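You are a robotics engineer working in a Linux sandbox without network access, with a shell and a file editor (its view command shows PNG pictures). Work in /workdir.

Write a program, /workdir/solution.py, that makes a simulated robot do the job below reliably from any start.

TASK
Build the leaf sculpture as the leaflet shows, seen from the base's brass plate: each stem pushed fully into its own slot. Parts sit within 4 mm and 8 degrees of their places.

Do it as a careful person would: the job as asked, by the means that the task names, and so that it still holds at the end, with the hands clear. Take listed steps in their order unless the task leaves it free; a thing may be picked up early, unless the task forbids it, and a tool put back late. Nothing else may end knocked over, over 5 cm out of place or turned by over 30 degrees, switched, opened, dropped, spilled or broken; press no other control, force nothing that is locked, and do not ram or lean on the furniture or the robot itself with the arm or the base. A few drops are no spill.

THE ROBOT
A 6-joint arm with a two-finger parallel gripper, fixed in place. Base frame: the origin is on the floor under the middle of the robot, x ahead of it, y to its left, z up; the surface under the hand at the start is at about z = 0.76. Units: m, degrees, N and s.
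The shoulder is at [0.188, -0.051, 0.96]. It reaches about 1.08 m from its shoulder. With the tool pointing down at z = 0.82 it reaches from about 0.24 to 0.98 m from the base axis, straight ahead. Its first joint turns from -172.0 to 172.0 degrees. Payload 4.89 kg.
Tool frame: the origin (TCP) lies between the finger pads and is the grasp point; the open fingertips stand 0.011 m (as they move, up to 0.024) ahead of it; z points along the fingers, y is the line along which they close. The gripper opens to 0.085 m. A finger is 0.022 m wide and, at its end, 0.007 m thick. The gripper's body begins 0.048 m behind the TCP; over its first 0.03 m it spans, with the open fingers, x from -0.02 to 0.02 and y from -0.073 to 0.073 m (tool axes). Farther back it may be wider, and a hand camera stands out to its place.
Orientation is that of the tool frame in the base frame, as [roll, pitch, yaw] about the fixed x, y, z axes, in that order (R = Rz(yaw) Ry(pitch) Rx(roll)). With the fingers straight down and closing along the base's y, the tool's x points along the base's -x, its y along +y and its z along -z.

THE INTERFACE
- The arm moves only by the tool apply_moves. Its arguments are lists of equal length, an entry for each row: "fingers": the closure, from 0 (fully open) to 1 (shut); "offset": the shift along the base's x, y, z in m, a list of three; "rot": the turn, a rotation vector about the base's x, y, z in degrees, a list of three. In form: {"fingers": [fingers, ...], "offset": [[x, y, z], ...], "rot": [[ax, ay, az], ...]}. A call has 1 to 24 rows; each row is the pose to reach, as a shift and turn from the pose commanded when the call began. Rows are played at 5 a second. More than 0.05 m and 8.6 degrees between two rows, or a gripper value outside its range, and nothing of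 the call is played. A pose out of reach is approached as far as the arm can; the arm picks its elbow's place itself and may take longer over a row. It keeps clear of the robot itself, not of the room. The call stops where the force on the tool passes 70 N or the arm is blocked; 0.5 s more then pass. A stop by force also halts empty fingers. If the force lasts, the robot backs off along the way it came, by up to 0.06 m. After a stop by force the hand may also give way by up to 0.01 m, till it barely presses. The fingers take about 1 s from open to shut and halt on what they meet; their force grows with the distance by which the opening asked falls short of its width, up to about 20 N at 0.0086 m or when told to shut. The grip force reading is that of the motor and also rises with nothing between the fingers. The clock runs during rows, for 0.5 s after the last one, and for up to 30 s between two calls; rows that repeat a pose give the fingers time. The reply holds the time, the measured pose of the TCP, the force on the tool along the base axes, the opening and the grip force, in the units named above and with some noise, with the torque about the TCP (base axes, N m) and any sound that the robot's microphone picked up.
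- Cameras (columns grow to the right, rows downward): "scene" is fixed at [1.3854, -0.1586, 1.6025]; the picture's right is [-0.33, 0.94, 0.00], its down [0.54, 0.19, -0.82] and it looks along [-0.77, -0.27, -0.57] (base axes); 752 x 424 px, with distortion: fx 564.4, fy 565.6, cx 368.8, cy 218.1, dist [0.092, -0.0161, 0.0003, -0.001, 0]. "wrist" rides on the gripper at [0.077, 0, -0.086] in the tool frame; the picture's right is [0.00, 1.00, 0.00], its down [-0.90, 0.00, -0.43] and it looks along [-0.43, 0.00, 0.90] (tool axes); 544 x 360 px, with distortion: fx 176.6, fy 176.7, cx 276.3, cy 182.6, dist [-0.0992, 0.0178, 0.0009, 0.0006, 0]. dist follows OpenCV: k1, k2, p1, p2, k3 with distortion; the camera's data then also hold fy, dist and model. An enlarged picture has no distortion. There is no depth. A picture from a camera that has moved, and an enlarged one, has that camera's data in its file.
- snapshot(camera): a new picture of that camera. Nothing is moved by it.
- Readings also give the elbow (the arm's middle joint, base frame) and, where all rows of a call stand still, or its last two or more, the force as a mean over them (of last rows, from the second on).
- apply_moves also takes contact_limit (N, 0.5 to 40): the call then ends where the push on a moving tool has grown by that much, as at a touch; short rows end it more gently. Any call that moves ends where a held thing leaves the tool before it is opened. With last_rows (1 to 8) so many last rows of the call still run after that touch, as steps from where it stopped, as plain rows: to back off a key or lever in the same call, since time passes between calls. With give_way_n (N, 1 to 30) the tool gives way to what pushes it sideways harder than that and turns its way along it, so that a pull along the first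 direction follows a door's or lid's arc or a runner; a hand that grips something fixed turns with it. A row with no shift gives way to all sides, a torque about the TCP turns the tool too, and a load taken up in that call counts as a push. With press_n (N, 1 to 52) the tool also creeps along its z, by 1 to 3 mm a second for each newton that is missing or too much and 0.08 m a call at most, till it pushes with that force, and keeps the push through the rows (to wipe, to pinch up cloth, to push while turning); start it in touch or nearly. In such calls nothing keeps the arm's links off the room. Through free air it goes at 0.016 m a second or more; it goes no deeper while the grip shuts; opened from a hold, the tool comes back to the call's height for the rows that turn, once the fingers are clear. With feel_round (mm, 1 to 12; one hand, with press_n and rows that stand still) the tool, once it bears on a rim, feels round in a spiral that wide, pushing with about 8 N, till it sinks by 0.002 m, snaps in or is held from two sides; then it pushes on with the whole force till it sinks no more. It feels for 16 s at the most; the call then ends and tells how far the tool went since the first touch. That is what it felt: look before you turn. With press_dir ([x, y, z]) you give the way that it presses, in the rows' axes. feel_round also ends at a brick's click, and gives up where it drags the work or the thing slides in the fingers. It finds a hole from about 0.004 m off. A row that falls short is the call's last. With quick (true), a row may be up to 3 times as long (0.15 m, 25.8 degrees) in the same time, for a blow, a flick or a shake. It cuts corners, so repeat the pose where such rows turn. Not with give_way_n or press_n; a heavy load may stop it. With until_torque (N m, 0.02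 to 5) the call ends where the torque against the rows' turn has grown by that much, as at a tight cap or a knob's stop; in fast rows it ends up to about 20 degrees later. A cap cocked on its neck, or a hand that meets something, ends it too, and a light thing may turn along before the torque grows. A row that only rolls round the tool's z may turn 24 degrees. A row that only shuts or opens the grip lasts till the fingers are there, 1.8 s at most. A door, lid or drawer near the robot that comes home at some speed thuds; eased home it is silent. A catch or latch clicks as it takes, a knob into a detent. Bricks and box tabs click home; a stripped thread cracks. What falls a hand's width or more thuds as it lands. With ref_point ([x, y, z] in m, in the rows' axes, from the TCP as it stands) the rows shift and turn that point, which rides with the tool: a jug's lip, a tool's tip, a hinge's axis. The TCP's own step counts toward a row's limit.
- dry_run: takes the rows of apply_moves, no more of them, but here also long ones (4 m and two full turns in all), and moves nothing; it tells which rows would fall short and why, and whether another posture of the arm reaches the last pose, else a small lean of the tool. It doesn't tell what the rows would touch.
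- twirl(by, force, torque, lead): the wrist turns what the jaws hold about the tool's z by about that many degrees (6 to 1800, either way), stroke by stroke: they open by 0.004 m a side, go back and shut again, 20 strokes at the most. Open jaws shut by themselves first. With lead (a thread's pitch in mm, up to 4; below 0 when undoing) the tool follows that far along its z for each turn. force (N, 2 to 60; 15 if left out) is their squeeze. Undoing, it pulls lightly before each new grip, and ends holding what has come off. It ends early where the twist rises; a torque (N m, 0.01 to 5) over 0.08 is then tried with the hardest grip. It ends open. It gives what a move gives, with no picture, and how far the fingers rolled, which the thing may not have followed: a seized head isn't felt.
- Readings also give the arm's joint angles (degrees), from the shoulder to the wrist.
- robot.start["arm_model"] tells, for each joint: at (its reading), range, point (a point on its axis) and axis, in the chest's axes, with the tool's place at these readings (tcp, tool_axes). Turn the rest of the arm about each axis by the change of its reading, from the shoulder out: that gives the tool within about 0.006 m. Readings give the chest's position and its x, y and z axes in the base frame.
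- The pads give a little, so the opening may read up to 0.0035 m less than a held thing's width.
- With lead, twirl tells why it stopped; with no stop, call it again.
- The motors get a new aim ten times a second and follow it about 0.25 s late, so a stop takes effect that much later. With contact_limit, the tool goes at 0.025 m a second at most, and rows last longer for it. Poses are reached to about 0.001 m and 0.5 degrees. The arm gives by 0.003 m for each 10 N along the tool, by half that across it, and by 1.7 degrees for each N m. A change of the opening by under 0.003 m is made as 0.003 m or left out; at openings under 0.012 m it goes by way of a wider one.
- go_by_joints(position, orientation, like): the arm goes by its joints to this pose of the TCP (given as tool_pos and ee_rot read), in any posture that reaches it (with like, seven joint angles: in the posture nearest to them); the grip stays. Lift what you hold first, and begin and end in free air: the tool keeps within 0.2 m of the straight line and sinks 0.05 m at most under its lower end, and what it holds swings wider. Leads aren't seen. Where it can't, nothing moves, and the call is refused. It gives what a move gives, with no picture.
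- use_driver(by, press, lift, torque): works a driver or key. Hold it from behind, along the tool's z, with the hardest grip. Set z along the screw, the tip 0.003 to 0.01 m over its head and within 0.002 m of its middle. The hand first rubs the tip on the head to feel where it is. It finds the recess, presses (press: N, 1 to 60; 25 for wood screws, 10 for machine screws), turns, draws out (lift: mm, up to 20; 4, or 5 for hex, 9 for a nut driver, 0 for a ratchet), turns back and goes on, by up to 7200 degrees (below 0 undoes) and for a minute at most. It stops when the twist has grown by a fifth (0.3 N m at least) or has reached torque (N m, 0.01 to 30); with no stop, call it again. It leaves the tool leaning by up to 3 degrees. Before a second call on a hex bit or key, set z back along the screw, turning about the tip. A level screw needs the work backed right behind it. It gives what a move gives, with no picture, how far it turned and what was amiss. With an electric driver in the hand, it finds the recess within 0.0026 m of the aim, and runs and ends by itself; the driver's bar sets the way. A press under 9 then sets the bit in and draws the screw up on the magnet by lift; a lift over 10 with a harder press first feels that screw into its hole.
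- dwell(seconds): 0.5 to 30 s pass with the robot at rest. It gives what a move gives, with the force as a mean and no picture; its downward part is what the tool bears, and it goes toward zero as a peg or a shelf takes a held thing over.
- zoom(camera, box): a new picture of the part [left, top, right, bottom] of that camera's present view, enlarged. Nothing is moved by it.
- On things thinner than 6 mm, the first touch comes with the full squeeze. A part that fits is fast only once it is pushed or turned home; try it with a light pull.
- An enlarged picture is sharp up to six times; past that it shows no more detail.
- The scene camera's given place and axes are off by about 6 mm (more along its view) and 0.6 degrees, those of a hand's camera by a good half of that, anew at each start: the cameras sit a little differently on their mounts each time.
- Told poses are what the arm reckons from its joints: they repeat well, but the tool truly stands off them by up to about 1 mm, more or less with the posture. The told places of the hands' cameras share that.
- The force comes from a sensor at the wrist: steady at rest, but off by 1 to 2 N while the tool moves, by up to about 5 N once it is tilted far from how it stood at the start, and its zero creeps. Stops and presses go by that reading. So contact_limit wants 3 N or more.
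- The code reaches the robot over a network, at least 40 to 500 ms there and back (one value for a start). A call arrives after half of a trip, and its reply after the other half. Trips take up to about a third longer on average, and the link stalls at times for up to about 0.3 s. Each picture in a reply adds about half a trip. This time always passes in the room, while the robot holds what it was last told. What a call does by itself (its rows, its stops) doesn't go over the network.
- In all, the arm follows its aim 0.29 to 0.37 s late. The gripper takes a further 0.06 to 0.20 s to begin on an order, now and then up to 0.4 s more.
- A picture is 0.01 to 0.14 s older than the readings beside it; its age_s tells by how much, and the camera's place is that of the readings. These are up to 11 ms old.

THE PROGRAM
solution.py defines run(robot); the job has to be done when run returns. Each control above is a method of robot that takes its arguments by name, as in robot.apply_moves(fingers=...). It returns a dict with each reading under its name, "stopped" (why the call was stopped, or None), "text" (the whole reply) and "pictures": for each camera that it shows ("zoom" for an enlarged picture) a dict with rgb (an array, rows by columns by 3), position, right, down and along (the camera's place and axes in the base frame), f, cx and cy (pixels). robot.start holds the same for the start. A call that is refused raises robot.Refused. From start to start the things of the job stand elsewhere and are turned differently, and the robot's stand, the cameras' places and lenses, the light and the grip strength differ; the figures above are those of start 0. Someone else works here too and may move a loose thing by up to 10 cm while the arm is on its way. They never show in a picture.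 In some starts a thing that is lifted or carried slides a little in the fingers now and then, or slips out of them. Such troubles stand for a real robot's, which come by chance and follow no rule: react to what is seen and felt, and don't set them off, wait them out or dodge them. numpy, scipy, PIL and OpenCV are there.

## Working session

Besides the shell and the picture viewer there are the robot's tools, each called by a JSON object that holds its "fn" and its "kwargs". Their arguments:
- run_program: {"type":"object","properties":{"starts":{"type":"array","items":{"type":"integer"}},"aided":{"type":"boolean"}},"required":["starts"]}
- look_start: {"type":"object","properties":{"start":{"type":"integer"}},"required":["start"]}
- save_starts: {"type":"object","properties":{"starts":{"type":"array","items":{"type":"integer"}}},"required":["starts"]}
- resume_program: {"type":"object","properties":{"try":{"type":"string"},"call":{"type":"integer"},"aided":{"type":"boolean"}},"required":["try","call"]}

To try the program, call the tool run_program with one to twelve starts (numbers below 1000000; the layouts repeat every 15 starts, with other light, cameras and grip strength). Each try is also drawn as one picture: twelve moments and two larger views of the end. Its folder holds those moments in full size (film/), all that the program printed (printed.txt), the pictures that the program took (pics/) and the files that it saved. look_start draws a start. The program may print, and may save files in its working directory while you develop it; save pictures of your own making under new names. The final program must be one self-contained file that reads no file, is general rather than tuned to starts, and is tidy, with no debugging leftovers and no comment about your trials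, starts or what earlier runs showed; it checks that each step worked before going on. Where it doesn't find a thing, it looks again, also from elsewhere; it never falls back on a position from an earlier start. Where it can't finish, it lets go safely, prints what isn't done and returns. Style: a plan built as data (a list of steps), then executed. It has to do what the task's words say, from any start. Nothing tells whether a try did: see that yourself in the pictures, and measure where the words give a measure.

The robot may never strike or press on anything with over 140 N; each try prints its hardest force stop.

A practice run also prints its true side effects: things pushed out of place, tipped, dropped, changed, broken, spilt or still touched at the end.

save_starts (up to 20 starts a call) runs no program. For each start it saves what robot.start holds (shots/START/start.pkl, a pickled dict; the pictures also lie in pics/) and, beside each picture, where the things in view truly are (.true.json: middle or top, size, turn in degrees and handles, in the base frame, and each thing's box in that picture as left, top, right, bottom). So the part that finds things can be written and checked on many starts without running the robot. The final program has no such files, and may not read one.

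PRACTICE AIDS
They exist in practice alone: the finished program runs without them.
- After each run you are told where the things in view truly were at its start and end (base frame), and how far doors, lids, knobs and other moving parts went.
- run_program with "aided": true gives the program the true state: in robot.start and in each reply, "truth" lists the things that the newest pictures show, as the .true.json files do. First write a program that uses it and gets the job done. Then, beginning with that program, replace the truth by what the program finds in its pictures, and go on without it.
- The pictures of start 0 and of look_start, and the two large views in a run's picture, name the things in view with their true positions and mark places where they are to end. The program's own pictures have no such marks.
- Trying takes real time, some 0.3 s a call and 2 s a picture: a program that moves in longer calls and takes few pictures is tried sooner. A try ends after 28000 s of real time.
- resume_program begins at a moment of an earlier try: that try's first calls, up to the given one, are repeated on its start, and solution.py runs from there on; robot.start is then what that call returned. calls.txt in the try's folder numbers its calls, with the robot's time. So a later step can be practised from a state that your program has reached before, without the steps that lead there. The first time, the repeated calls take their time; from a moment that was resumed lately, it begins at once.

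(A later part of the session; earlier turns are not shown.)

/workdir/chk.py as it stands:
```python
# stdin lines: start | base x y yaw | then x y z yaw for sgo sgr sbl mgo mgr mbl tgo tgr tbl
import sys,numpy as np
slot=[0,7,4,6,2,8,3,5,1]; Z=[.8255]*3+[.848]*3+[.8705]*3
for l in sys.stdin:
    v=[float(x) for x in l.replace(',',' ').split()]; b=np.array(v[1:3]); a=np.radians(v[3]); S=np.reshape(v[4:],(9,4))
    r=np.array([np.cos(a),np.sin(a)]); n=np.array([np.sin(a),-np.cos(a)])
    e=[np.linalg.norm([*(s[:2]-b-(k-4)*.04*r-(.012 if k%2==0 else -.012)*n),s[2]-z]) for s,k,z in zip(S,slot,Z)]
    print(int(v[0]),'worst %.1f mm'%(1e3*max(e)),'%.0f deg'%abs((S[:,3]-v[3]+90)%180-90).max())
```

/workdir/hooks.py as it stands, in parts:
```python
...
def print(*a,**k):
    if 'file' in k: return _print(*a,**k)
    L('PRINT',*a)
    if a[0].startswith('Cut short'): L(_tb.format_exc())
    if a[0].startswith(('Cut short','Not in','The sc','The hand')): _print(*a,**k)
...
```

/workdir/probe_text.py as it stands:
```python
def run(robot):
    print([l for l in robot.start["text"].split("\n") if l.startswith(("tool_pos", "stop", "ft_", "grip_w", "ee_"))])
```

View /workdir/runs/052_start213/film.png

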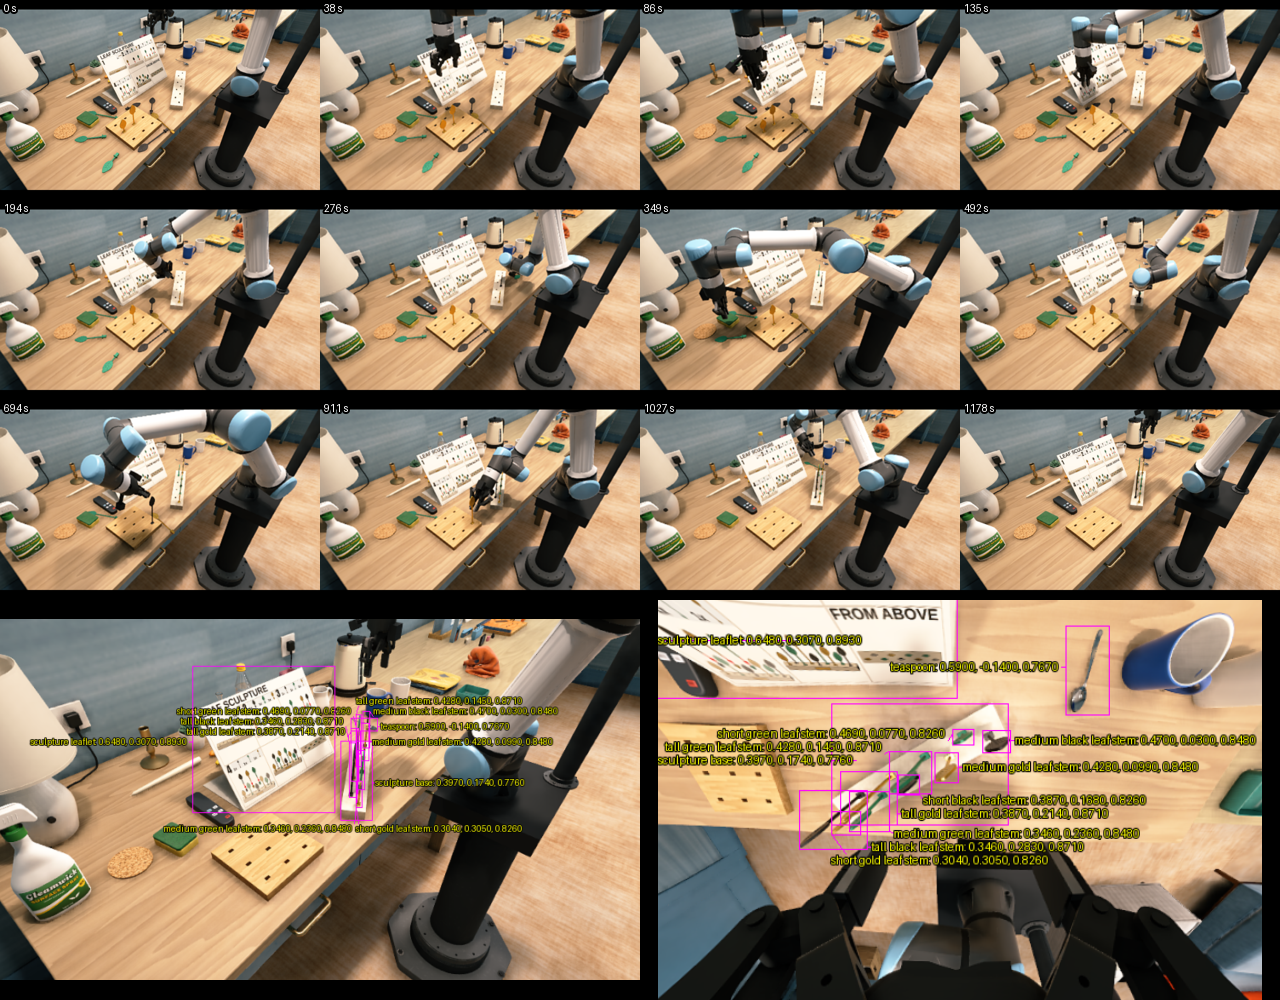

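{"fn": "run_program", "kwargs": {"starts": [216,217,218,219]}}

```text
start 216: the program ran to its end; ended at 1310 s after 765 calls; force stops 0; side effects: none; picture: runs/053_start216/film.png
truly, at the start (base frame, m): sculpture base middle [0.291, -0.55, 0.776], turned -11.0 degrees; short gold leaf stem middle [0.802, -0.469, 0.765], turned 92.0 degrees; short green leaf stem middle [0.695, -0.358, 0.765], turned 111.0 degrees; short black leaf stem middle [0.55, -0.355, 0.765], turned 102.0 degrees; medium gold leaf stem middle [0.643, -0.395, 0.787], turned -147.0 degrees; medium green leaf stem middle [0.575, -0.682, 0.765], turned -162.0 degrees; medium black leaf stem middle [0.779, -0.651, 0.774], turned 138.0 degrees; tall gold leaf stem middle [0.59, -0.513, 0.787], turned 69.0 degrees; tall green leaf stem middle [0.463, -0.625, 0.765], turned 101.0 degrees; tall black leaf stem middle [0.586, -0.458, 0.787], turned -114.0 degrees; sculpture leaflet middle [0.343, -0.765, 0.893], turned -179.0 degrees
truly, at the end (base frame, m): sculpture base middle [0.291, -0.55, 0.776], turned -11.0 degrees; short gold leaf stem middle [0.132, -0.532, 0.826], turned 169.0 degrees; short green leaf stem middle [0.411, -0.561, 0.826], turned -12.0 degrees; short black leaf stem middle [0.289, -0.562, 0.826], turned -12.0 degrees; medium gold leaf stem middle [0.368, -0.577, 0.848], turned -12.0 degrees; medium green leaf stem middle [0.211, -0.547, 0.848], turned 168.0 degrees; medium black leaf stem middle [0.446, -0.592, 0.848], turned -11.0 degrees; tall gold leaf stem middle [0.254, -0.531, 0.871], turned -13.0 degrees; tall green leaf stem middle [0.333, -0.545, 0.871], turned -12.0 degrees; tall black leaf stem middle [0.176, -0.516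, 0.871], turned 167.0 degrees; sculpture leaflet middle [0.343, -0.765, 0.893], turned -179.0 degrees; teaspoon middle [-0.09, -0.69, 0.767], turned 80.0 degrees; tumbler middle [0.07, -0.92, 0.806], turned 180.0 degrees
truly, parts that move: remote power key slides from 0 (shut) to 2 (open) mm: -0 at the start, -0 to -0 on the way, -0 at the end; remote louder key slides from 0 (shut) to 2 (open) mm: -0 at the start, -0 to -0 on the way, -0 at the end; remote channel key slides from 0 (shut) to 2 (open) mm: -0 at the start, -0 to -0 on the way, -0 at the end; remote quieter key slides from 0 (shut) to 2 (open) mm: -0 at the start, -0 to -0 on the way, -0 at the end; remote mute key slides from 0 (shut) to 2 (open) mm: -0 at the start, -0 to -0 on the way, -0 at the end; spray trigger turns from 0 (shut) to 20 (open) degrees: -0 at the start, -0 to -0 on the way, -0 at the end; left table drawer slides from 0 (shut) to 330 (open) mm: 0 at the start, 0 to 0 on the way, 0 at the end; right table drawer slides from 0 (shut) to 330 (open) mm: 0 at the start, 0 to 0 on the way, 0 at the end
short gold stem: held so, it leaves no room for the hand
medium gold stem: held so, it leaves no room for the hand
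tall black stem: it turns in the fingers
tall green stem: stopped in row 5: the held thing left the tool; the commanded pose is now the measured one
tall green stem: it turns in the fingers
tall green stem: the stem slipped out of the fingers
The sculpture is built.

start 217: the program ran to its end; ended at 925 s after 597 calls; force stops 0; side effects: none; picture: runs/053_start217/film.png
truly, at the start (base frame, m): sculpture base middle [0.188, -0.515, 0.776], turned -20.0 degrees; short gold leaf stem middle [0.521, -0.409, 0.765], turned -33.0 degrees; short green leaf stem middle [0.622, -0.405, 0.765], turned -81.0 degrees; short black leaf stem middle [0.541, -0.706, 0.765], turned 12.0 degrees; medium gold leaf stem middle [0.447, -0.538, 0.765], turned 87.0 degrees; medium green leaf stem middle [0.753, -0.581, 0.765], turned 173.0 degrees; medium black leaf stem middle [0.7, -0.521, 0.84], turned -179.0 degrees; tall gold leaf stem middle [0.729, -0.744, 0.771], turned -169.0 degrees; tall green leaf stem middle [0.808, -0.564, 0.765], turned 45.0 degrees; tall black leaf stem middle [0.52, -0.623, 0.765], turned -141.0 degrees
truly, at the end (base frame, m): sculpture base middle [0.188, -0.515, 0.776], turned -20.0 degrees; short gold leaf stem middle [0.034, -0.472, 0.826], turned 159.0 degrees; short green leaf stem middle [0.305, -0.545, 0.826], turned -20.0 degrees; short black leaf stem middle [0.184, -0.527, 0.826], turned -21.0 degrees; medium gold leaf stem middle [0.259, -0.554, 0.848], turned -21.0 degrees; medium green leaf stem middle [0.109, -0.499, 0.848], turned -22.0 degrees; medium black leaf stem middle [0.334, -0.581, 0.848], turned -21.0 degrees; tall gold leaf stem middle [0.155, -0.491, 0.871], turned -21.0 degrees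; tall green leaf stem middle [0.23, -0.518, 0.871], turned -21.0 degrees; tall black leaf stem middle [0.08, -0.463, 0.871], turned -22.0 degrees; sculpture leaflet middle [0.264, -0.811, 0.893], turned -179.0 degrees; teaspoon middle [-0.09, -0.74, 0.767], turned 80.0 degrees
truly, parts that move: remote power key slides from 0 (shut) to 2 (open) mm: -0 at the start, -0 to -0 on the way, -0 at the end; remote louder key slides from 0 (shut) to 2 (open) mm: -0 at the start, -0 to -0 on the way, -0 at the end; remote channel key slides from 0 (shut) to 2 (open) mm: -0 at the start, -0 to -0 on the way, -0 at the end; remote mute key slides from 0 (shut) to 2 (open) mm: -0 at the start, -0 to -0 on the way, -0 at the end; remote quieter key slides from 0 (shut) to 2 (open) mm: -0 at the start, -0 to -0 on the way, -0 at the end; spray trigger turns from 0 (shut) to 20 (open) degrees: -0 at the start, -0 to -0 on the way, -0 at the end; left table drawer slides from 0 (shut) to 330 (open) mm: 0 at the start, 0 to 0 on the way, 0 at the end; right table drawer slides from 0 (shut) to 330 (open) mm: 0 at the start, 0 to 0 on the way, 0 at the end
short green stem: the stem slipped out of the fingers
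medium gold stem: held so, it leaves no room for the hand
tall gold stem: the stem slipped out of the fingers
The sculpture is built.

start 218: the program ran to its end; ended at 1395 s after 781 calls; force stops 0; side effects: none; picture: runs/053_start218/film.png
truly, at the start (base frame, m): sculpture base middle [0.274, -0.397, 0.776], turned -180.0 degrees; short gold leaf stem middle [0.852, -0.416, 0.765], turned 25.0 degrees; short green leaf stem middle [0.594, -0.648, 0.765], turned -180.0 degrees; short black leaf stem middle [0.522, -0.473, 0.765], turned 108.0 degrees; medium gold leaf stem middle [0.699, -0.389, 0.787], turned 44.0 degrees; medium green leaf stem middle [0.827, -0.371, 0.774], turned 4.0 degrees; medium black leaf stem middle [0.871, -0.512, 0.765], turned -128.0 degrees; tall gold leaf stem middle [0.62, -0.547, 0.863], turned 180.0 degrees; tall green leaf stem middle [0.801, -0.583, 0.765], turned 137.0 degrees; tall black leaf stem middle [0.685, -0.352, 0.765], turned 90.0 degrees; leaf packing block middle [0.685, -0.482, 0.772], turned 180.0 degrees; sculpture leaflet middle [0.3, -0.702, 0.893], turned 177.0 degrees
truly, at the end (base frame, m): sculpture base middle [0.274, -0.397, 0.776], turned -180.0 degrees; short gold leaf stem middle [0.433, -0.384, 0.826], turned -1.0 degrees; short green leaf stem middle [0.154, -0.409, 0.826], turned 179.0 degrees; short black leaf stem middle [0.274, -0.385, 0.826], turned -2.0 degrees; medium gold leaf stem middle [0.193, -0.385, 0.848], turned 179.0 degrees; medium green leaf stem middle [0.354, -0.385, 0.848], turned 0.0 degrees; medium black leaf stem middle [0.114, -0.385, 0.848], turned 179.0 degrees; tall gold leaf stem middle [0.314, -0.408, 0.871], turned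 179.0 degrees; tall green leaf stem middle [0.234, -0.409, 0.871], turned -1.0 degrees; tall black leaf stem middle [0.394, -0.408, 0.871], turned 179.0 degrees; sculpture leaflet middle [0.3, -0.702, 0.893], turned 177.0 degrees
truly, parts that move: remote power key slides from 0 (shut) to 2 (open) mm: -0 at the start, -0 to -0 on the way, -0 at the end; remote louder key slides from 0 (shut) to 2 (open) mm: -0 at the start, -0 to -0 on the way, -0 at the end; remote channel key slides from 0 (shut) to 2 (open) mm: -0 at the start, -0 to -0 on the way, -0 at the end; remote mute key slides from 0 (shut) to 2 (open) mm: -0 at the start, -0 to -0 on the way, -0 at the end; remote quieter key slides from 0 (shut) to 2 (open) mm: -0 at the start, -0 to -0 on the way, -0 at the end; spray trigger turns from 0 (shut) to 20 (open) degrees: -0 at the start, -0 to -0 on the way, -0 at the end; left table drawer slides from 0 (shut) to 330 (open) mm: 0 at the start, 0 to 0 on the way, 0 at the end; right table drawer slides from 0 (shut) to 330 (open) mm: 0 at the start, 0 to 0 on the way, 0 at the end
short green stem: the stem slipped out of the fingers
tall green stem: held so, it leaves no room for the hand
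The sculpture is built.

start 219: the program ran to its end; ended at 1280 s after 776 calls; force stops 1, the hardest at 70 N; side effects: none; picture: runs/053_start219/film.png
truly, at the start (base frame, m): sculpture base middle [0.172, -0.524, 0.776], turned -163.0 degrees; short gold leaf stem middle [0.663, -0.693, 0.771], turned -165.0 degrees; short green leaf stem middle [0.764, -0.461, 0.765], turned 24.0 degrees; short black leaf stem middle [0.808, -0.512, 0.775], turned 108.0 degrees; medium gold leaf stem middle [0.554, -0.41, 0.765], turned 92.0 degrees; medium green leaf stem middle [0.562, -0.57, 0.787], turned 54.0 degrees; medium black leaf stem middle [0.7, -0.532, 0.84], turned 180.0 degrees; tall gold leaf stem middle [0.746, -0.653, 0.765], turned 105.0 degrees; tall green leaf stem middle [0.853, -0.59, 0.765], turned -103.0 degrees; tall black leaf stem middle [0.527, -0.634, 0.765], turned -169.0 degrees; sculpture leaflet middle [0.25, -0.765, 0.893], turned 177.0 degrees
truly, at the end (base frame, m): sculpture base middle [0.172, -0.524, 0.776], turned -163.0 degrees; short gold leaf stem middle [0.321, -0.464, 0.826], turned -164.0 degrees; short green leaf stem middle [0.061, -0.571, 0.826], turned -164.0 degrees; short black leaf stem middle [0.168, -0.512, 0.826], turned -164.0 degrees; medium gold leaf stem middle [0.092, -0.536, 0.848], turned 17.0 degrees; medium green leaf stem middle [0.244, -0.488, 0.848], turned 16.0 degrees; medium black leaf stem middle [0.016, -0.56, 0.848], turned 16.0 degrees; tall gold leaf stem middle [0.214, -0.523, 0.871], turned 16.0 degrees; tall green leaf stem middle [0.137, -0.547, 0.871], turned -164.0 degrees; tall black leaf stem middle [0.29, -0.499, 0.871], turned 16.0 degrees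; sculpture leaflet middle [0.25, -0.766, 0.893], turned 176.0 degrees; teaspoon middle [-0.09, -0.74, 0.767], turned 80.0 degrees; mug middle [-0.21, -0.75, 0.807], turned 150.0 degrees; right table drawer middle [-0.05, -0.56, 0.65], slid to 0.0 (shut 0.0, open 0.33)
truly, parts that move: remote power key slides from 0 (shut) to 2 (open) mm: -0 at the start, -0 to -0 on the way, -0 at the end; remote louder key slides from 0 (shut) to 2 (open) mm: -0 at the start, -0 to -0 on the way, -0 at the end; remote channel key slides from 0 (shut) to 2 (open) mm: -0 at the start, -0 to -0 on the way, -0 at the end; remote mute key slides from 0 (shut) to 2 (open) mm: -0 at the start, -0 to -0 on the way, -0 at the end; remote quieter key slides from 0 (shut) to 2 (open) mm: -0 at the start, -0 to -0 on the way, -0 at the end; spray trigger turns from 0 (shut) to 20 (open) degrees: -0 at the start, -0 to -0 on the way, -0 at the end; left table drawer slides from 0 (shut) to 330 (open) mm: 0 at the start, 0 to 0 on the way, 0 at the end; right table drawer slides from 0 (shut) to 330 (open) mm: 0 at the start, 0 to 0 on the way, 0 at the end
short gold stem: the stem slipped out of the fingers
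short green stem: the stem slipped out of the fingers
tall gold stem: held so, it leaves no room for the hand
tall gold stem: stopped in row 5: the held thing left the tool; the commanded pose is now the measured one
The sculpture is built.
```

```bash
cd /workdir; python3 chk.py <<'EOF'
216 0.291 -0.55 -11 0.132 -0.532 0.826 169 0.411 -0.561 0.826 -12 0.289 -0.562 0.826 -12 0.368 -0.577 0.848 -12 0.211 -0.547 0.848 168 0.446 -0.592 0.848 -11 0.254 -0.531 0.871 -13 0.333 -0.545 0.871 -12 0.176 -0.516 0.871 167
217 0.188 -0.515 -20 0.034 -0.472 0.826 159 0.305 -0.545 0.826 -20 0.184 -0.527 0.826 -21 0.259 -0.554 0.848 -21 0.109 -0.499 0.848 -22 0.334 -0.581 0.848 -21 0.155 -0.491 0.871 -21 0.23 -0.518 0.871 -21 0.08 -0.463 0.871 -22
218 0.274 -0.397 -180 0.433 -0.384 0.826 -1 0.154 -0.409 0.826 179 0.274 -0.385 0.826 -2 0.193 -0.385 0.848 179 0.354 -0.385 0.848 0 0.114 -0.385 0.848 179 0.314 -0.408 0.871 179 0.234 -0.409 0.871 -1 0.394 -0.408 0.871 179
219 0.172 -0.524 -163 0.321 -0.464 0.826 -164 0.061 -0.571 0.826 -164 0.168 -0.512 0.826 -164 0.092 -0.536 0.848 17 0.244 -0.488 0.848 16 0.016 -0.56 0.848 16 0.214 -0.523 0.871 16 0.137 -0.547 0.871 -164 0.29 -0.499 0.871 16
EOF
cat > tm.py <<'EOF'
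import sys,re
L=[l.split() for l in open(sys.argv[1]+'/calls.txt')]
p=0; out=[]
for n,t,_,k in L:
    t=float(t); out.append(('%s:%.1f'%(n,t-p)) if k!='zoom' else 'z'); p=t
print(re.sub(r'(z )+','| ',' '.join(out)))
EOF
python3 tm.py runs/053_start219
```

```text
216 worst 1.1 mm 2 deg
217 worst 1.2 mm 2 deg
218 worst 1.5 mm 2 deg
219 worst 1.9 mm 1 deg
1:1.2 2:1.3 | 7:2.0 8:1.3 9:3.5 | 14:1.6 | 21:1.8 | 26:1.6 | 31:2.4 | 36:1.6 | 41:2.5 | 46:1.6 | 51:2.3 | 56:1.6 | 61:5.8 | 66:2.2 | 71:1.6 | 76:2.5 | 81:2.4 | 86:1.6 | 91:5.7 92:5.2 93:1.2 | 98:36.2 99:5.2 100:2.3 101:10.7 | 104:1.8 105:3.5 106:1.8 107:2.3 | 110:6.2 111:5.3 112:1.8 113:3.6 | 117:1.8 | 121:1.6 122:2.5 123:2.8 | 126:1.9 127:2.1 | 130:8.2 131:4.2 | 134:1.5 135:3.4 136:1.2 137:1.9 138:1.9 | 141:4.6 142:1.7 143:3.3 144:1.2 145:3.9 | 148:2.2 | 151:5.5 152:1.4 | 155:2.2 | 159:8.3 160:11.6 | 163:1.5 164:3.5 165:1.8 166:1.9 | 169:5.8 170:4.3 | 174:1.8 | 178:1.5 179:2.5 180:2.9 | 184:1.8 185:1.9 | 188:7.9 189:4.2 | 192:1.7 193:3.8 194:1.2 195:1.6 196:1.9 | 199:6.5 200:7.4 201:2.9 202:1.2 203:1.7 204:4.1 205:1.2 206:2.2 | 209:2.3 | 212:5.5 213:1.4 | 216:2.2 | 220:9.9 221:1.1 222:10.6 | 225:1.5 226:3.8 227:1.3 228:1.9 229:1.8 | 232:2.9 233:3.4 234:3.0 235:1.2 236:1.7 237:2.0 | 240:7.6 241:1.9 | 244:1.5 245:3.5 246:1.2 247:1.9 248:1.8 | 251:5.8 252:1.0 253:4.4 | 257:1.8 | 261:1.6 262:2.5 263:3.1 | 267:1.9 268:2.1 | 271:5.6 272:1.8 | 275:1.4 276:3.6 277:1.8 278:1.9 | 281:4.4 282:1.8 | 285:2.2 | 288:1.5 289:2.5 290:3.1 | 293:1.9 294:1.9 | 297:10.2 298:4.2 | 301:1.5 302:3.8 303:1.3 304:1.9 305:1.9 | 309:3.8 310:2.6 311:3.0 312:1.3 313:1.7 314:2.0 | 317:3.6 318:1.8 | 321:1.6 322:3.8 323:1.8 324:1.9 | 327:5.6 328:1.5 329:2.7 | 334:2.0 | 338:1.7 339:2.4 340:3.1 | 344:1.8 345:2.0 | 348:10.2 349:2.7 | 352:1.4 353:3.5 354:1.9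 355:1.9 | 358:6.8 359:2.7 360:4.3 | 364:1.8 | 368:1.6 369:2.5 370:3.0 | 374:1.8 375:2.1 | 378:10.5 379:1.3 380:6.6 | 383:4.0 384:1.3 385:3.9 | 388:2.3 | 391:5.6 392:1.4 | 395:2.3 | 399:14.3 400:10.7 | 403:1.9 404:3.4 405:1.2 406:1.9 407:1.9 | 411:5.8 412:4.3 | 417:2.1 | 422:1.8 423:2.4 424:3.2 | 428:6.8 429:2.1 | 432:7.3 433:1.3 434:1.8 | 437:1.5 438:3.5 439:1.9 440:1.8 | 443:4.5 444:1.8 | 447:1.8 | 450:1.5 451:2.5 452:2.9 | 455:1.7 456:1.9 | 459:9.4 460:3.8 461:7.4 | 465:1.6 466:3.7 467:1.9 468:1.9 | 472:5.7 473:3.1 474:4.4 | 479:1.8 | 484:1.7 485:2.5 486:2.8 | 491:2.1 492:1.9 | 496:9.3 497:1.5 498:4.4 | 502:1.6 503:3.4 504:1.7 505:1.9 | 509:4.1 510:4.2 | 515:1.9 | 520:1.6 521:2.4 522:1.2 523:1.3 | 528:1.6 529:2.4 530:3.2 | 535:1.9 536:2.1 | 540:12.7 541:2.1 542:8.4 | 545:1.5 546:3.7 547:1.6 548:1.9 | 552:4.2 553:3.5 554:3.1 555:1.2 556:1.7 557:2.0 | 560:8.5 561:1.8 | 565:1.5 566:3.8 567:1.3 568:1.8 569:2.3 | 573:5.8 574:1.2 575:4.4 | 580:1.9 | 585:1.8 586:2.5 587:3.0 | 592:1.7 593:2.1 | 597:8.5 598:1.8 | 601:1.4 602:3.5 603:1.9 604:1.9 | 607:5.6 608:1.4 609:1.9 | 614:1.8 | 619:1.7 620:2.4 621:2.7 | 626:2.0 627:1.8 | 630:7.3 631:8.2 | 635:1.5 636:3.5 637:1.2 638:1.9 639:1.9 | 643:4.1 644:3.6 645:3.0 646:1.2 647:1.7 648:2.0 | 652:8.3 653:2.3 654:1.9 | 657:1.5 658:3.7 659:1.6 660:1.9 | 664:6.0 665:3.5 666:4.3 | 671:1.9 | 676:8.1 677:2.2 678:5.2 | 683:1.8 | 688:1.7 689:2.4 690:3.1 | 695:1.8 696:2.1 | 699:8.7 700:1.8 | 703:1.5 704:3.5 705:1.8 706:1.7 707:1.7 708:2.1 709:1.2 710:3.7 | 713:2.2 | 716:5.4 717:1.6 | 720:2.2 | 724:8.1 725:4.3 | 728:1.4 729:3.5 730:1.7 731:1.9 | 734:5.7 735:1.5 736:2.7 | 741:1.9 | 746:1.6 747:2.5 748:2.9 | 753:1.8 754:2.1 | 757:2.1 758:1.3 759:3.3 | 762:2.2 | 765:5.4 766:1.1 | 769:5.4 770:5.2 771:1.1 | 775:10.6 776:1.4
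```

View /workdir/runs/053_start219/film.png

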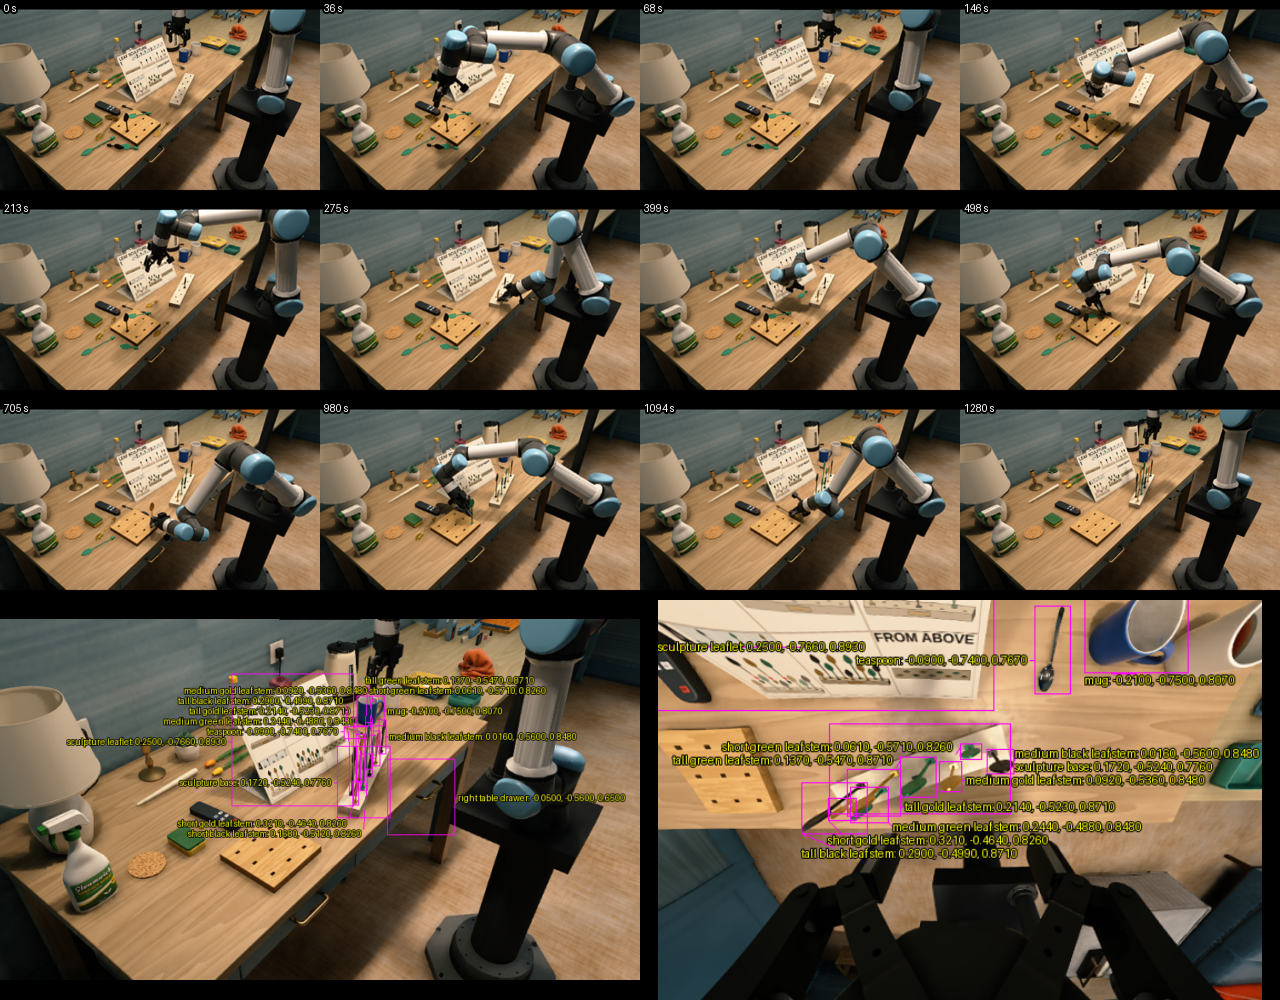

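```bash
cd /workdir; cp probe_text.py solution.py
```

```text
(no output)
```

{"fn": "resume_program", "kwargs": {"try": "053_start219", "call": 424}}

```text
start 219: the program ran to its end; ended at 714 s after 0 calls; force stops 1, the hardest at 70 N; side effects: leaf medium gold is still touched; picture: runs/054_start219/film.png
truly, at the start (base frame, m): sculpture base middle [0.172, -0.524, 0.776], turned -163.0 degrees; short gold leaf stem middle [0.663, -0.693, 0.771], turned -165.0 degrees; short green leaf stem middle [0.764, -0.461, 0.765], turned 24.0 degrees; short black leaf stem middle [0.808, -0.512, 0.775], turned 108.0 degrees; medium gold leaf stem middle [0.554, -0.41, 0.765], turned 92.0 degrees; medium green leaf stem middle [0.562, -0.57, 0.787], turned 54.0 degrees; medium black leaf stem middle [0.7, -0.532, 0.84], turned 180.0 degrees; tall gold leaf stem middle [0.746, -0.653, 0.765], turned 105.0 degrees; tall green leaf stem middle [0.853, -0.59, 0.765], turned -103.0 degrees; tall black leaf stem middle [0.527, -0.634, 0.765], turned -169.0 degrees; sculpture leaflet middle [0.25, -0.765, 0.893], turned 177.0 degrees
truly, at the end (base frame, m): sculpture base middle [0.172, -0.524, 0.776], turned -163.0 degrees; short gold leaf stem middle [0.321, -0.464, 0.826], turned -164.0 degrees; short green leaf stem middle [0.061, -0.571, 0.826], turned -164.0 degrees; short black leaf stem middle [0.168, -0.512, 0.826], turned -164.0 degrees; medium gold leaf stem middle [0.571, -0.466, 0.84], turned -1.0 degrees; medium green leaf stem middle [0.244, -0.488, 0.848], turned 16.0 degrees; medium black leaf stem middle [0.016, -0.56, 0.848], turned 16.0 degrees; tall gold leaf stem middle [0.746, -0.653, 0.765], turned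 105.0 degrees; tall green leaf stem middle [0.853, -0.59, 0.765], turned -103.0 degrees; tall black leaf stem middle [0.527, -0.634, 0.765], turned -169.0 degrees; leaf packing block middle [0.635, -0.532, 0.772], turned -180.0 degrees; left table drawer middle [0.65, -0.56, 0.65], slid to 0.0 (shut 0.0, open 0.33); television remote middle [0.622, -0.771, 0.772], turned 96.0 degrees; sponge middle [0.75, -0.75, 0.776]; coaster middle [0.87, -0.77, 0.763], turned -180.0 degrees
truly, parts that move: spray trigger turns from 0 (shut) to 20 (open) degrees: -0 at the start, -0 to -0 on the way, -0 at the end; left table drawer slides from 0 (shut) to 330 (open) mm: 0 at the start, 0 to 0 on the way, 0 at the end; right table drawer slides from 0 (shut) to 330 (open) mm: 0 at the start, 0 to 0 on the way, 0 at the end
['tool_pos: [0.5789, -0.4436, 0.8148]', 'ee_rot: [-179.8, 67.3, 70.4]', 'ft_force: [1.6, 0.9, 1.1]', 'grip_width: 0.0061', 'stops so far: 1, the hardest at 70 N', "stopped in row 12: the force on the tool changed by as much as was asked; the commanded pose now lies on the row's line, as far along as the tool got"]
```

```bash
cd /workdir; cp final_v3.py solution.py
```

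```text
(no output)
```

```bash
cd /workdir; cp probe_text.py solution.py
```

```text
(no output)
```

{"fn": "resume_program", "kwargs": {"try": "053_start219", "call": 137}}

```text
start 219: the program ran to its end; ended at 193 s after 0 calls; force stops 0; side effects: leaf short gold is still touched; picture: runs/055_start219/film.png
truly, at the start (base frame, m): sculpture base middle [0.172, -0.524, 0.776], turned -163.0 degrees; short gold leaf stem middle [0.663, -0.693, 0.771], turned -165.0 degrees; short green leaf stem middle [0.764, -0.461, 0.765], turned 24.0 degrees; short black leaf stem middle [0.808, -0.512, 0.775], turned 108.0 degrees; medium gold leaf stem middle [0.554, -0.41, 0.765], turned 92.0 degrees; medium green leaf stem middle [0.562, -0.57, 0.787], turned 54.0 degrees; medium black leaf stem middle [0.7, -0.532, 0.84], turned 180.0 degrees; tall gold leaf stem middle [0.746, -0.653, 0.765], turned 105.0 degrees; tall green leaf stem middle [0.853, -0.59, 0.765], turned -103.0 degrees; tall black leaf stem middle [0.527, -0.634, 0.765], turned -169.0 degrees; sculpture leaflet middle [0.25, -0.765, 0.893], turned 177.0 degrees
truly, at the end (base frame, m): sculpture base middle [0.172, -0.524, 0.776], turned -163.0 degrees; short gold leaf stem middle [0.663, -0.693, 0.771], turned -164.0 degrees; short green leaf stem middle [0.764, -0.461, 0.765], turned 24.0 degrees; short black leaf stem middle [0.168, -0.512, 0.826], turned -164.0 degrees; medium gold leaf stem middle [0.554, -0.41, 0.765], turned 92.0 degrees; medium green leaf stem middle [0.562, -0.57, 0.787], turned 54.0 degrees; medium black leaf stem middle [0.7, -0.532, 0.84], turned 180.0 degrees; tall gold leaf stem middle [0.746, -0.653, 0.765], turned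 105.0 degrees; tall green leaf stem middle [0.853, -0.59, 0.765], turned -103.0 degrees; tall black leaf stem middle [0.527, -0.634, 0.765], turned -169.0 degrees; remote power key middle [0.606, -0.703, 0.784], slid to -0.0 (shut 0.0, open 0.002); remote channel key middle [0.628, -0.735, 0.784], slid to -0.0 (shut 0.0, open 0.002); remote louder key middle [0.608, -0.737, 0.784], slid to -0.0 (shut 0.0, open 0.002); remote mute key middle [0.63, -0.758, 0.784], slid to -0.0 (shut 0.0, open 0.002); remote quieter key middle [0.611, -0.761, 0.784], slid to -0.0 (shut 0.0, open 0.002); television remote middle [0.622, -0.771, 0.772], turned 96.0 degrees
truly, parts that move: spray trigger turns from 0 (shut) to 20 (open) degrees: -0 at the start, -0 to -0 on the way, -0 at the end; left table drawer slides from 0 (shut) to 330 (open) mm: 0 at the start, 0 to 0 on the way, 0 at the end; right table drawer slides from 0 (shut) to 330 (open) mm: 0 at the start, 0 to 0 on the way, 0 at the end; remote power key slides from 0 (shut) to 2 (open) mm: -0 at the start, -0 to -0 on the way, -0 at the end; remote channel key slides from 0 (shut) to 2 (open) mm: -0 at the start, -0 to -0 on the way, -0 at the end; remote louder key slides from 0 (shut) to 2 (open) mm: -0 at the start, -0 to -0 on the way, -0 at the end; remote mute key slides from 0 (shut) to 2 (open) mm: -0 at the start, -0 to -0 on the way, -0 at the end; remote quieter key slides from 0 (shut) to 2 (open) mm: -0 at the start, -0 to -0 on the way, -0 at the end
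['tool_pos: [0.6573, -0.6735, 0.7984]', 'ee_rot: [179.9, 38.5, 104.4]', 'ft_force: [1.7, 0.9, 1.2]', 'grip_width: 0.0055']
```

```bash
cd /workdir; cp final_v3.py solution.py
```

```text
(no output)
```

```bash
cd /workdir; grep -h -o '"name": "television remote"[^}]*' shots/9/pics/*.true.json shots/9/*.true.json 2>/dev/null | head -2 | cut -c1-200; grep -o "[a-z ]*remote[a-z ]*[^}]\{0,120\}" -h shots/9/pics/*true.json 2>/dev/null| head -3; cp probe_text.py solution.py
```

```text
(no output)
```

{"fn": "resume_program", "kwargs": {"try": "053_start219", "call": 237}}

```text
start 219: the program ran to its end; ended at 390 s after 0 calls; force stops 0; side effects: none; picture: runs/056_start219/film.png
truly, at the start (base frame, m): sculpture base middle [0.172, -0.524, 0.776], turned -163.0 degrees; short gold leaf stem middle [0.663, -0.693, 0.771], turned -165.0 degrees; short green leaf stem middle [0.764, -0.461, 0.765], turned 24.0 degrees; short black leaf stem middle [0.808, -0.512, 0.775], turned 108.0 degrees; medium gold leaf stem middle [0.554, -0.41, 0.765], turned 92.0 degrees; medium green leaf stem middle [0.562, -0.57, 0.787], turned 54.0 degrees; medium black leaf stem middle [0.7, -0.532, 0.84], turned 180.0 degrees; tall gold leaf stem middle [0.746, -0.653, 0.765], turned 105.0 degrees; tall green leaf stem middle [0.853, -0.59, 0.765], turned -103.0 degrees; tall black leaf stem middle [0.527, -0.634, 0.765], turned -169.0 degrees; sculpture leaflet middle [0.25, -0.765, 0.893], turned 177.0 degrees
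truly, at the end (base frame, m): sculpture base middle [0.172, -0.524, 0.776], turned -163.0 degrees; short gold leaf stem middle [0.39, -0.587, 0.765], turned -72.0 degrees; short green leaf stem middle [0.394, -0.561, 0.766], turned 117.0 degrees; short black leaf stem middle [0.168, -0.512, 0.826], turned -164.0 degrees; medium gold leaf stem middle [0.554, -0.41, 0.765], turned 92.0 degrees; medium green leaf stem middle [0.562, -0.57, 0.787], turned 54.0 degrees; medium black leaf stem middle [0.7, -0.532, 0.84], turned 180.0 degrees; tall gold leaf stem middle [0.746, -0.653, 0.765], turned 105.0 degrees; tall green leaf stem middle [0.853, -0.59, 0.765], turned -103.0 degrees; tall black leaf stem middle [0.527, -0.634, 0.765], turned -169.0 degrees; sculpture leaflet middle [0.25, -0.765, 0.893], turned 177.0 degrees; right table drawer middle [-0.05, -0.56, 0.65], slid to 0.0 (shut 0.0, open 0.33); remote power key middle [0.606, -0.703, 0.784], slid to -0.0 (shut 0.0, open 0.002); leaf packing block middle [0.635, -0.532, 0.772], turned -180.0 degrees; remote louder key middle [0.608, -0.737, 0.784], slid to -0.0 (shut 0.0, open 0.002); teaspoon middle [-0.09, -0.74, 0.767], turned 80.0 degrees
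truly, parts that move: remote power key slides from 0 (shut) to 2 (open) mm: -0 at the start, -0 to -0 on the way, -0 at the end; remote channel key slides from 0 (shut) to 2 (open) mm: -0 at the start, -0 to -0 on the way, -0 at the end; remote louder key slides from 0 (shut) to 2 (open) mm: -0 at the start, -0 to -0 on the way, -0 at the end; remote mute key slides from 0 (shut) to 2 (open) mm: -0 at the start, -0 to -0 on the way, -0 at the end; remote quieter key slides from 0 (shut) to 2 (open) mm: -0 at the start, -0 to -0 on the way, -0 at the end; left table drawer slides from 0 (shut) to 330 (open) mm: 0 at the start, 0 to 0 on the way, 0 at the end; right table drawer slides from 0 (shut) to 330 (open) mm: 0 at the start, 0 to 0 on the way, 0 at the end
['tool_pos: [0.2667, -0.5669, 0.8385]', 'ee_rot: [-176.7, 20.5, 91.4]', 'ft_force: [0.2, 0.1, 0.3]', 'grip_width: 0.0159']
```

```bash
cd /workdir; cp final_v3.py solution.py
```

```text
(no output)
```

```bash
cd /workdir; cp probe_text.py solution.py
```

```text
(no output)
```

{"fn": "resume_program", "kwargs": {"try": "053_start219", "call": 313}}

```text
start 219: the program ran to its end; ended at 513 s after 0 calls; force stops 0; side effects: none; picture: runs/057_start219/film.png
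truly, at the start (base frame, m): sculpture base middle [0.172, -0.524, 0.776], turned -163.0 degrees; short gold leaf stem middle [0.663, -0.693, 0.771], turned -165.0 degrees; short green leaf stem middle [0.764, -0.461, 0.765], turned 24.0 degrees; short black leaf stem middle [0.808, -0.512, 0.775], turned 108.0 degrees; medium gold leaf stem middle [0.554, -0.41, 0.765], turned 92.0 degrees; medium green leaf stem middle [0.562, -0.57, 0.787], turned 54.0 degrees; medium black leaf stem middle [0.7, -0.532, 0.84], turned 180.0 degrees; tall gold leaf stem middle [0.746, -0.653, 0.765], turned 105.0 degrees; tall green leaf stem middle [0.853, -0.59, 0.765], turned -103.0 degrees; tall black leaf stem middle [0.527, -0.634, 0.765], turned -169.0 degrees; sculpture leaflet middle [0.25, -0.765, 0.893], turned 177.0 degrees
truly, at the end (base frame, m): sculpture base middle [0.172, -0.524, 0.776], turned -163.0 degrees; short gold leaf stem middle [0.39, -0.587, 0.766], turned -72.0 degrees; short green leaf stem middle [0.394, -0.561, 0.766], turned 117.0 degrees; short black leaf stem middle [0.168, -0.512, 0.826], turned -164.0 degrees; medium gold leaf stem middle [0.554, -0.41, 0.765], turned 92.0 degrees; medium green leaf stem middle [0.39, -0.563, 0.774], turned 120.0 degrees; medium black leaf stem middle [0.7, -0.532, 0.84], turned 180.0 degrees; tall gold leaf stem middle [0.746, -0.653, 0.765], turned 105.0 degrees; tall green leaf stem middle [0.853, -0.59, 0.765], turned -103.0 degrees; tall black leaf stem middle [0.527, -0.634, 0.765], turned -169.0 degrees; sculpture leaflet middle [0.25, -0.765, 0.893], turned 177.0 degrees; leaf packing block middle [0.635, -0.532, 0.772], turned -180.0 degrees; television remote middle [0.622, -0.771, 0.772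], turned 96.0 degrees; left table drawer middle [0.65, -0.56, 0.65], slid to 0.0 (shut 0.0, open 0.33); yellow tulip middle [0.326, -0.958, 0.768], turned 5.0 degrees; sponge middle [0.75, -0.75, 0.776]
truly, parts that move: right table drawer slides from 0 (shut) to 330 (open) mm: 0 at the start, 0 to 0 on the way, 0 at the end; remote power key slides from 0 (shut) to 2 (open) mm: -0 at the start, -0 to -0 on the way, -0 at the end; remote louder key slides from 0 (shut) to 2 (open) mm: -0 at the start, -0 to -0 on the way, -0 at the end; remote quieter key slides from 0 (shut) to 2 (open) mm: -0 at the start, -0 to -0 on the way, -0 at the end; remote channel key slides from 0 (shut) to 2 (open) mm: -0 at the start, -0 to -0 on the way, -0 at the end; left table drawer slides from 0 (shut) to 330 (open) mm: 0 at the start, 0 to 0 on the way, 0 at the end; remote mute key slides from 0 (shut) to 2 (open) mm: -0 at the start, -0 to -0 on the way, -0 at the end
['tool_pos: [0.376, -0.5768, 0.8015]', 'ee_rot: [175.1, -27.6, -147.6]', 'ft_force: [-1.5, -1.3, 0.8]', 'grip_width: 0.018']
```

```bash
cd /workdir; cp final_v3.py solution.py
```

```text
(no output)
```

```bash
cd /workdir; cmp solution.py final_v3.py && echo restored
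```

```text
restored
```

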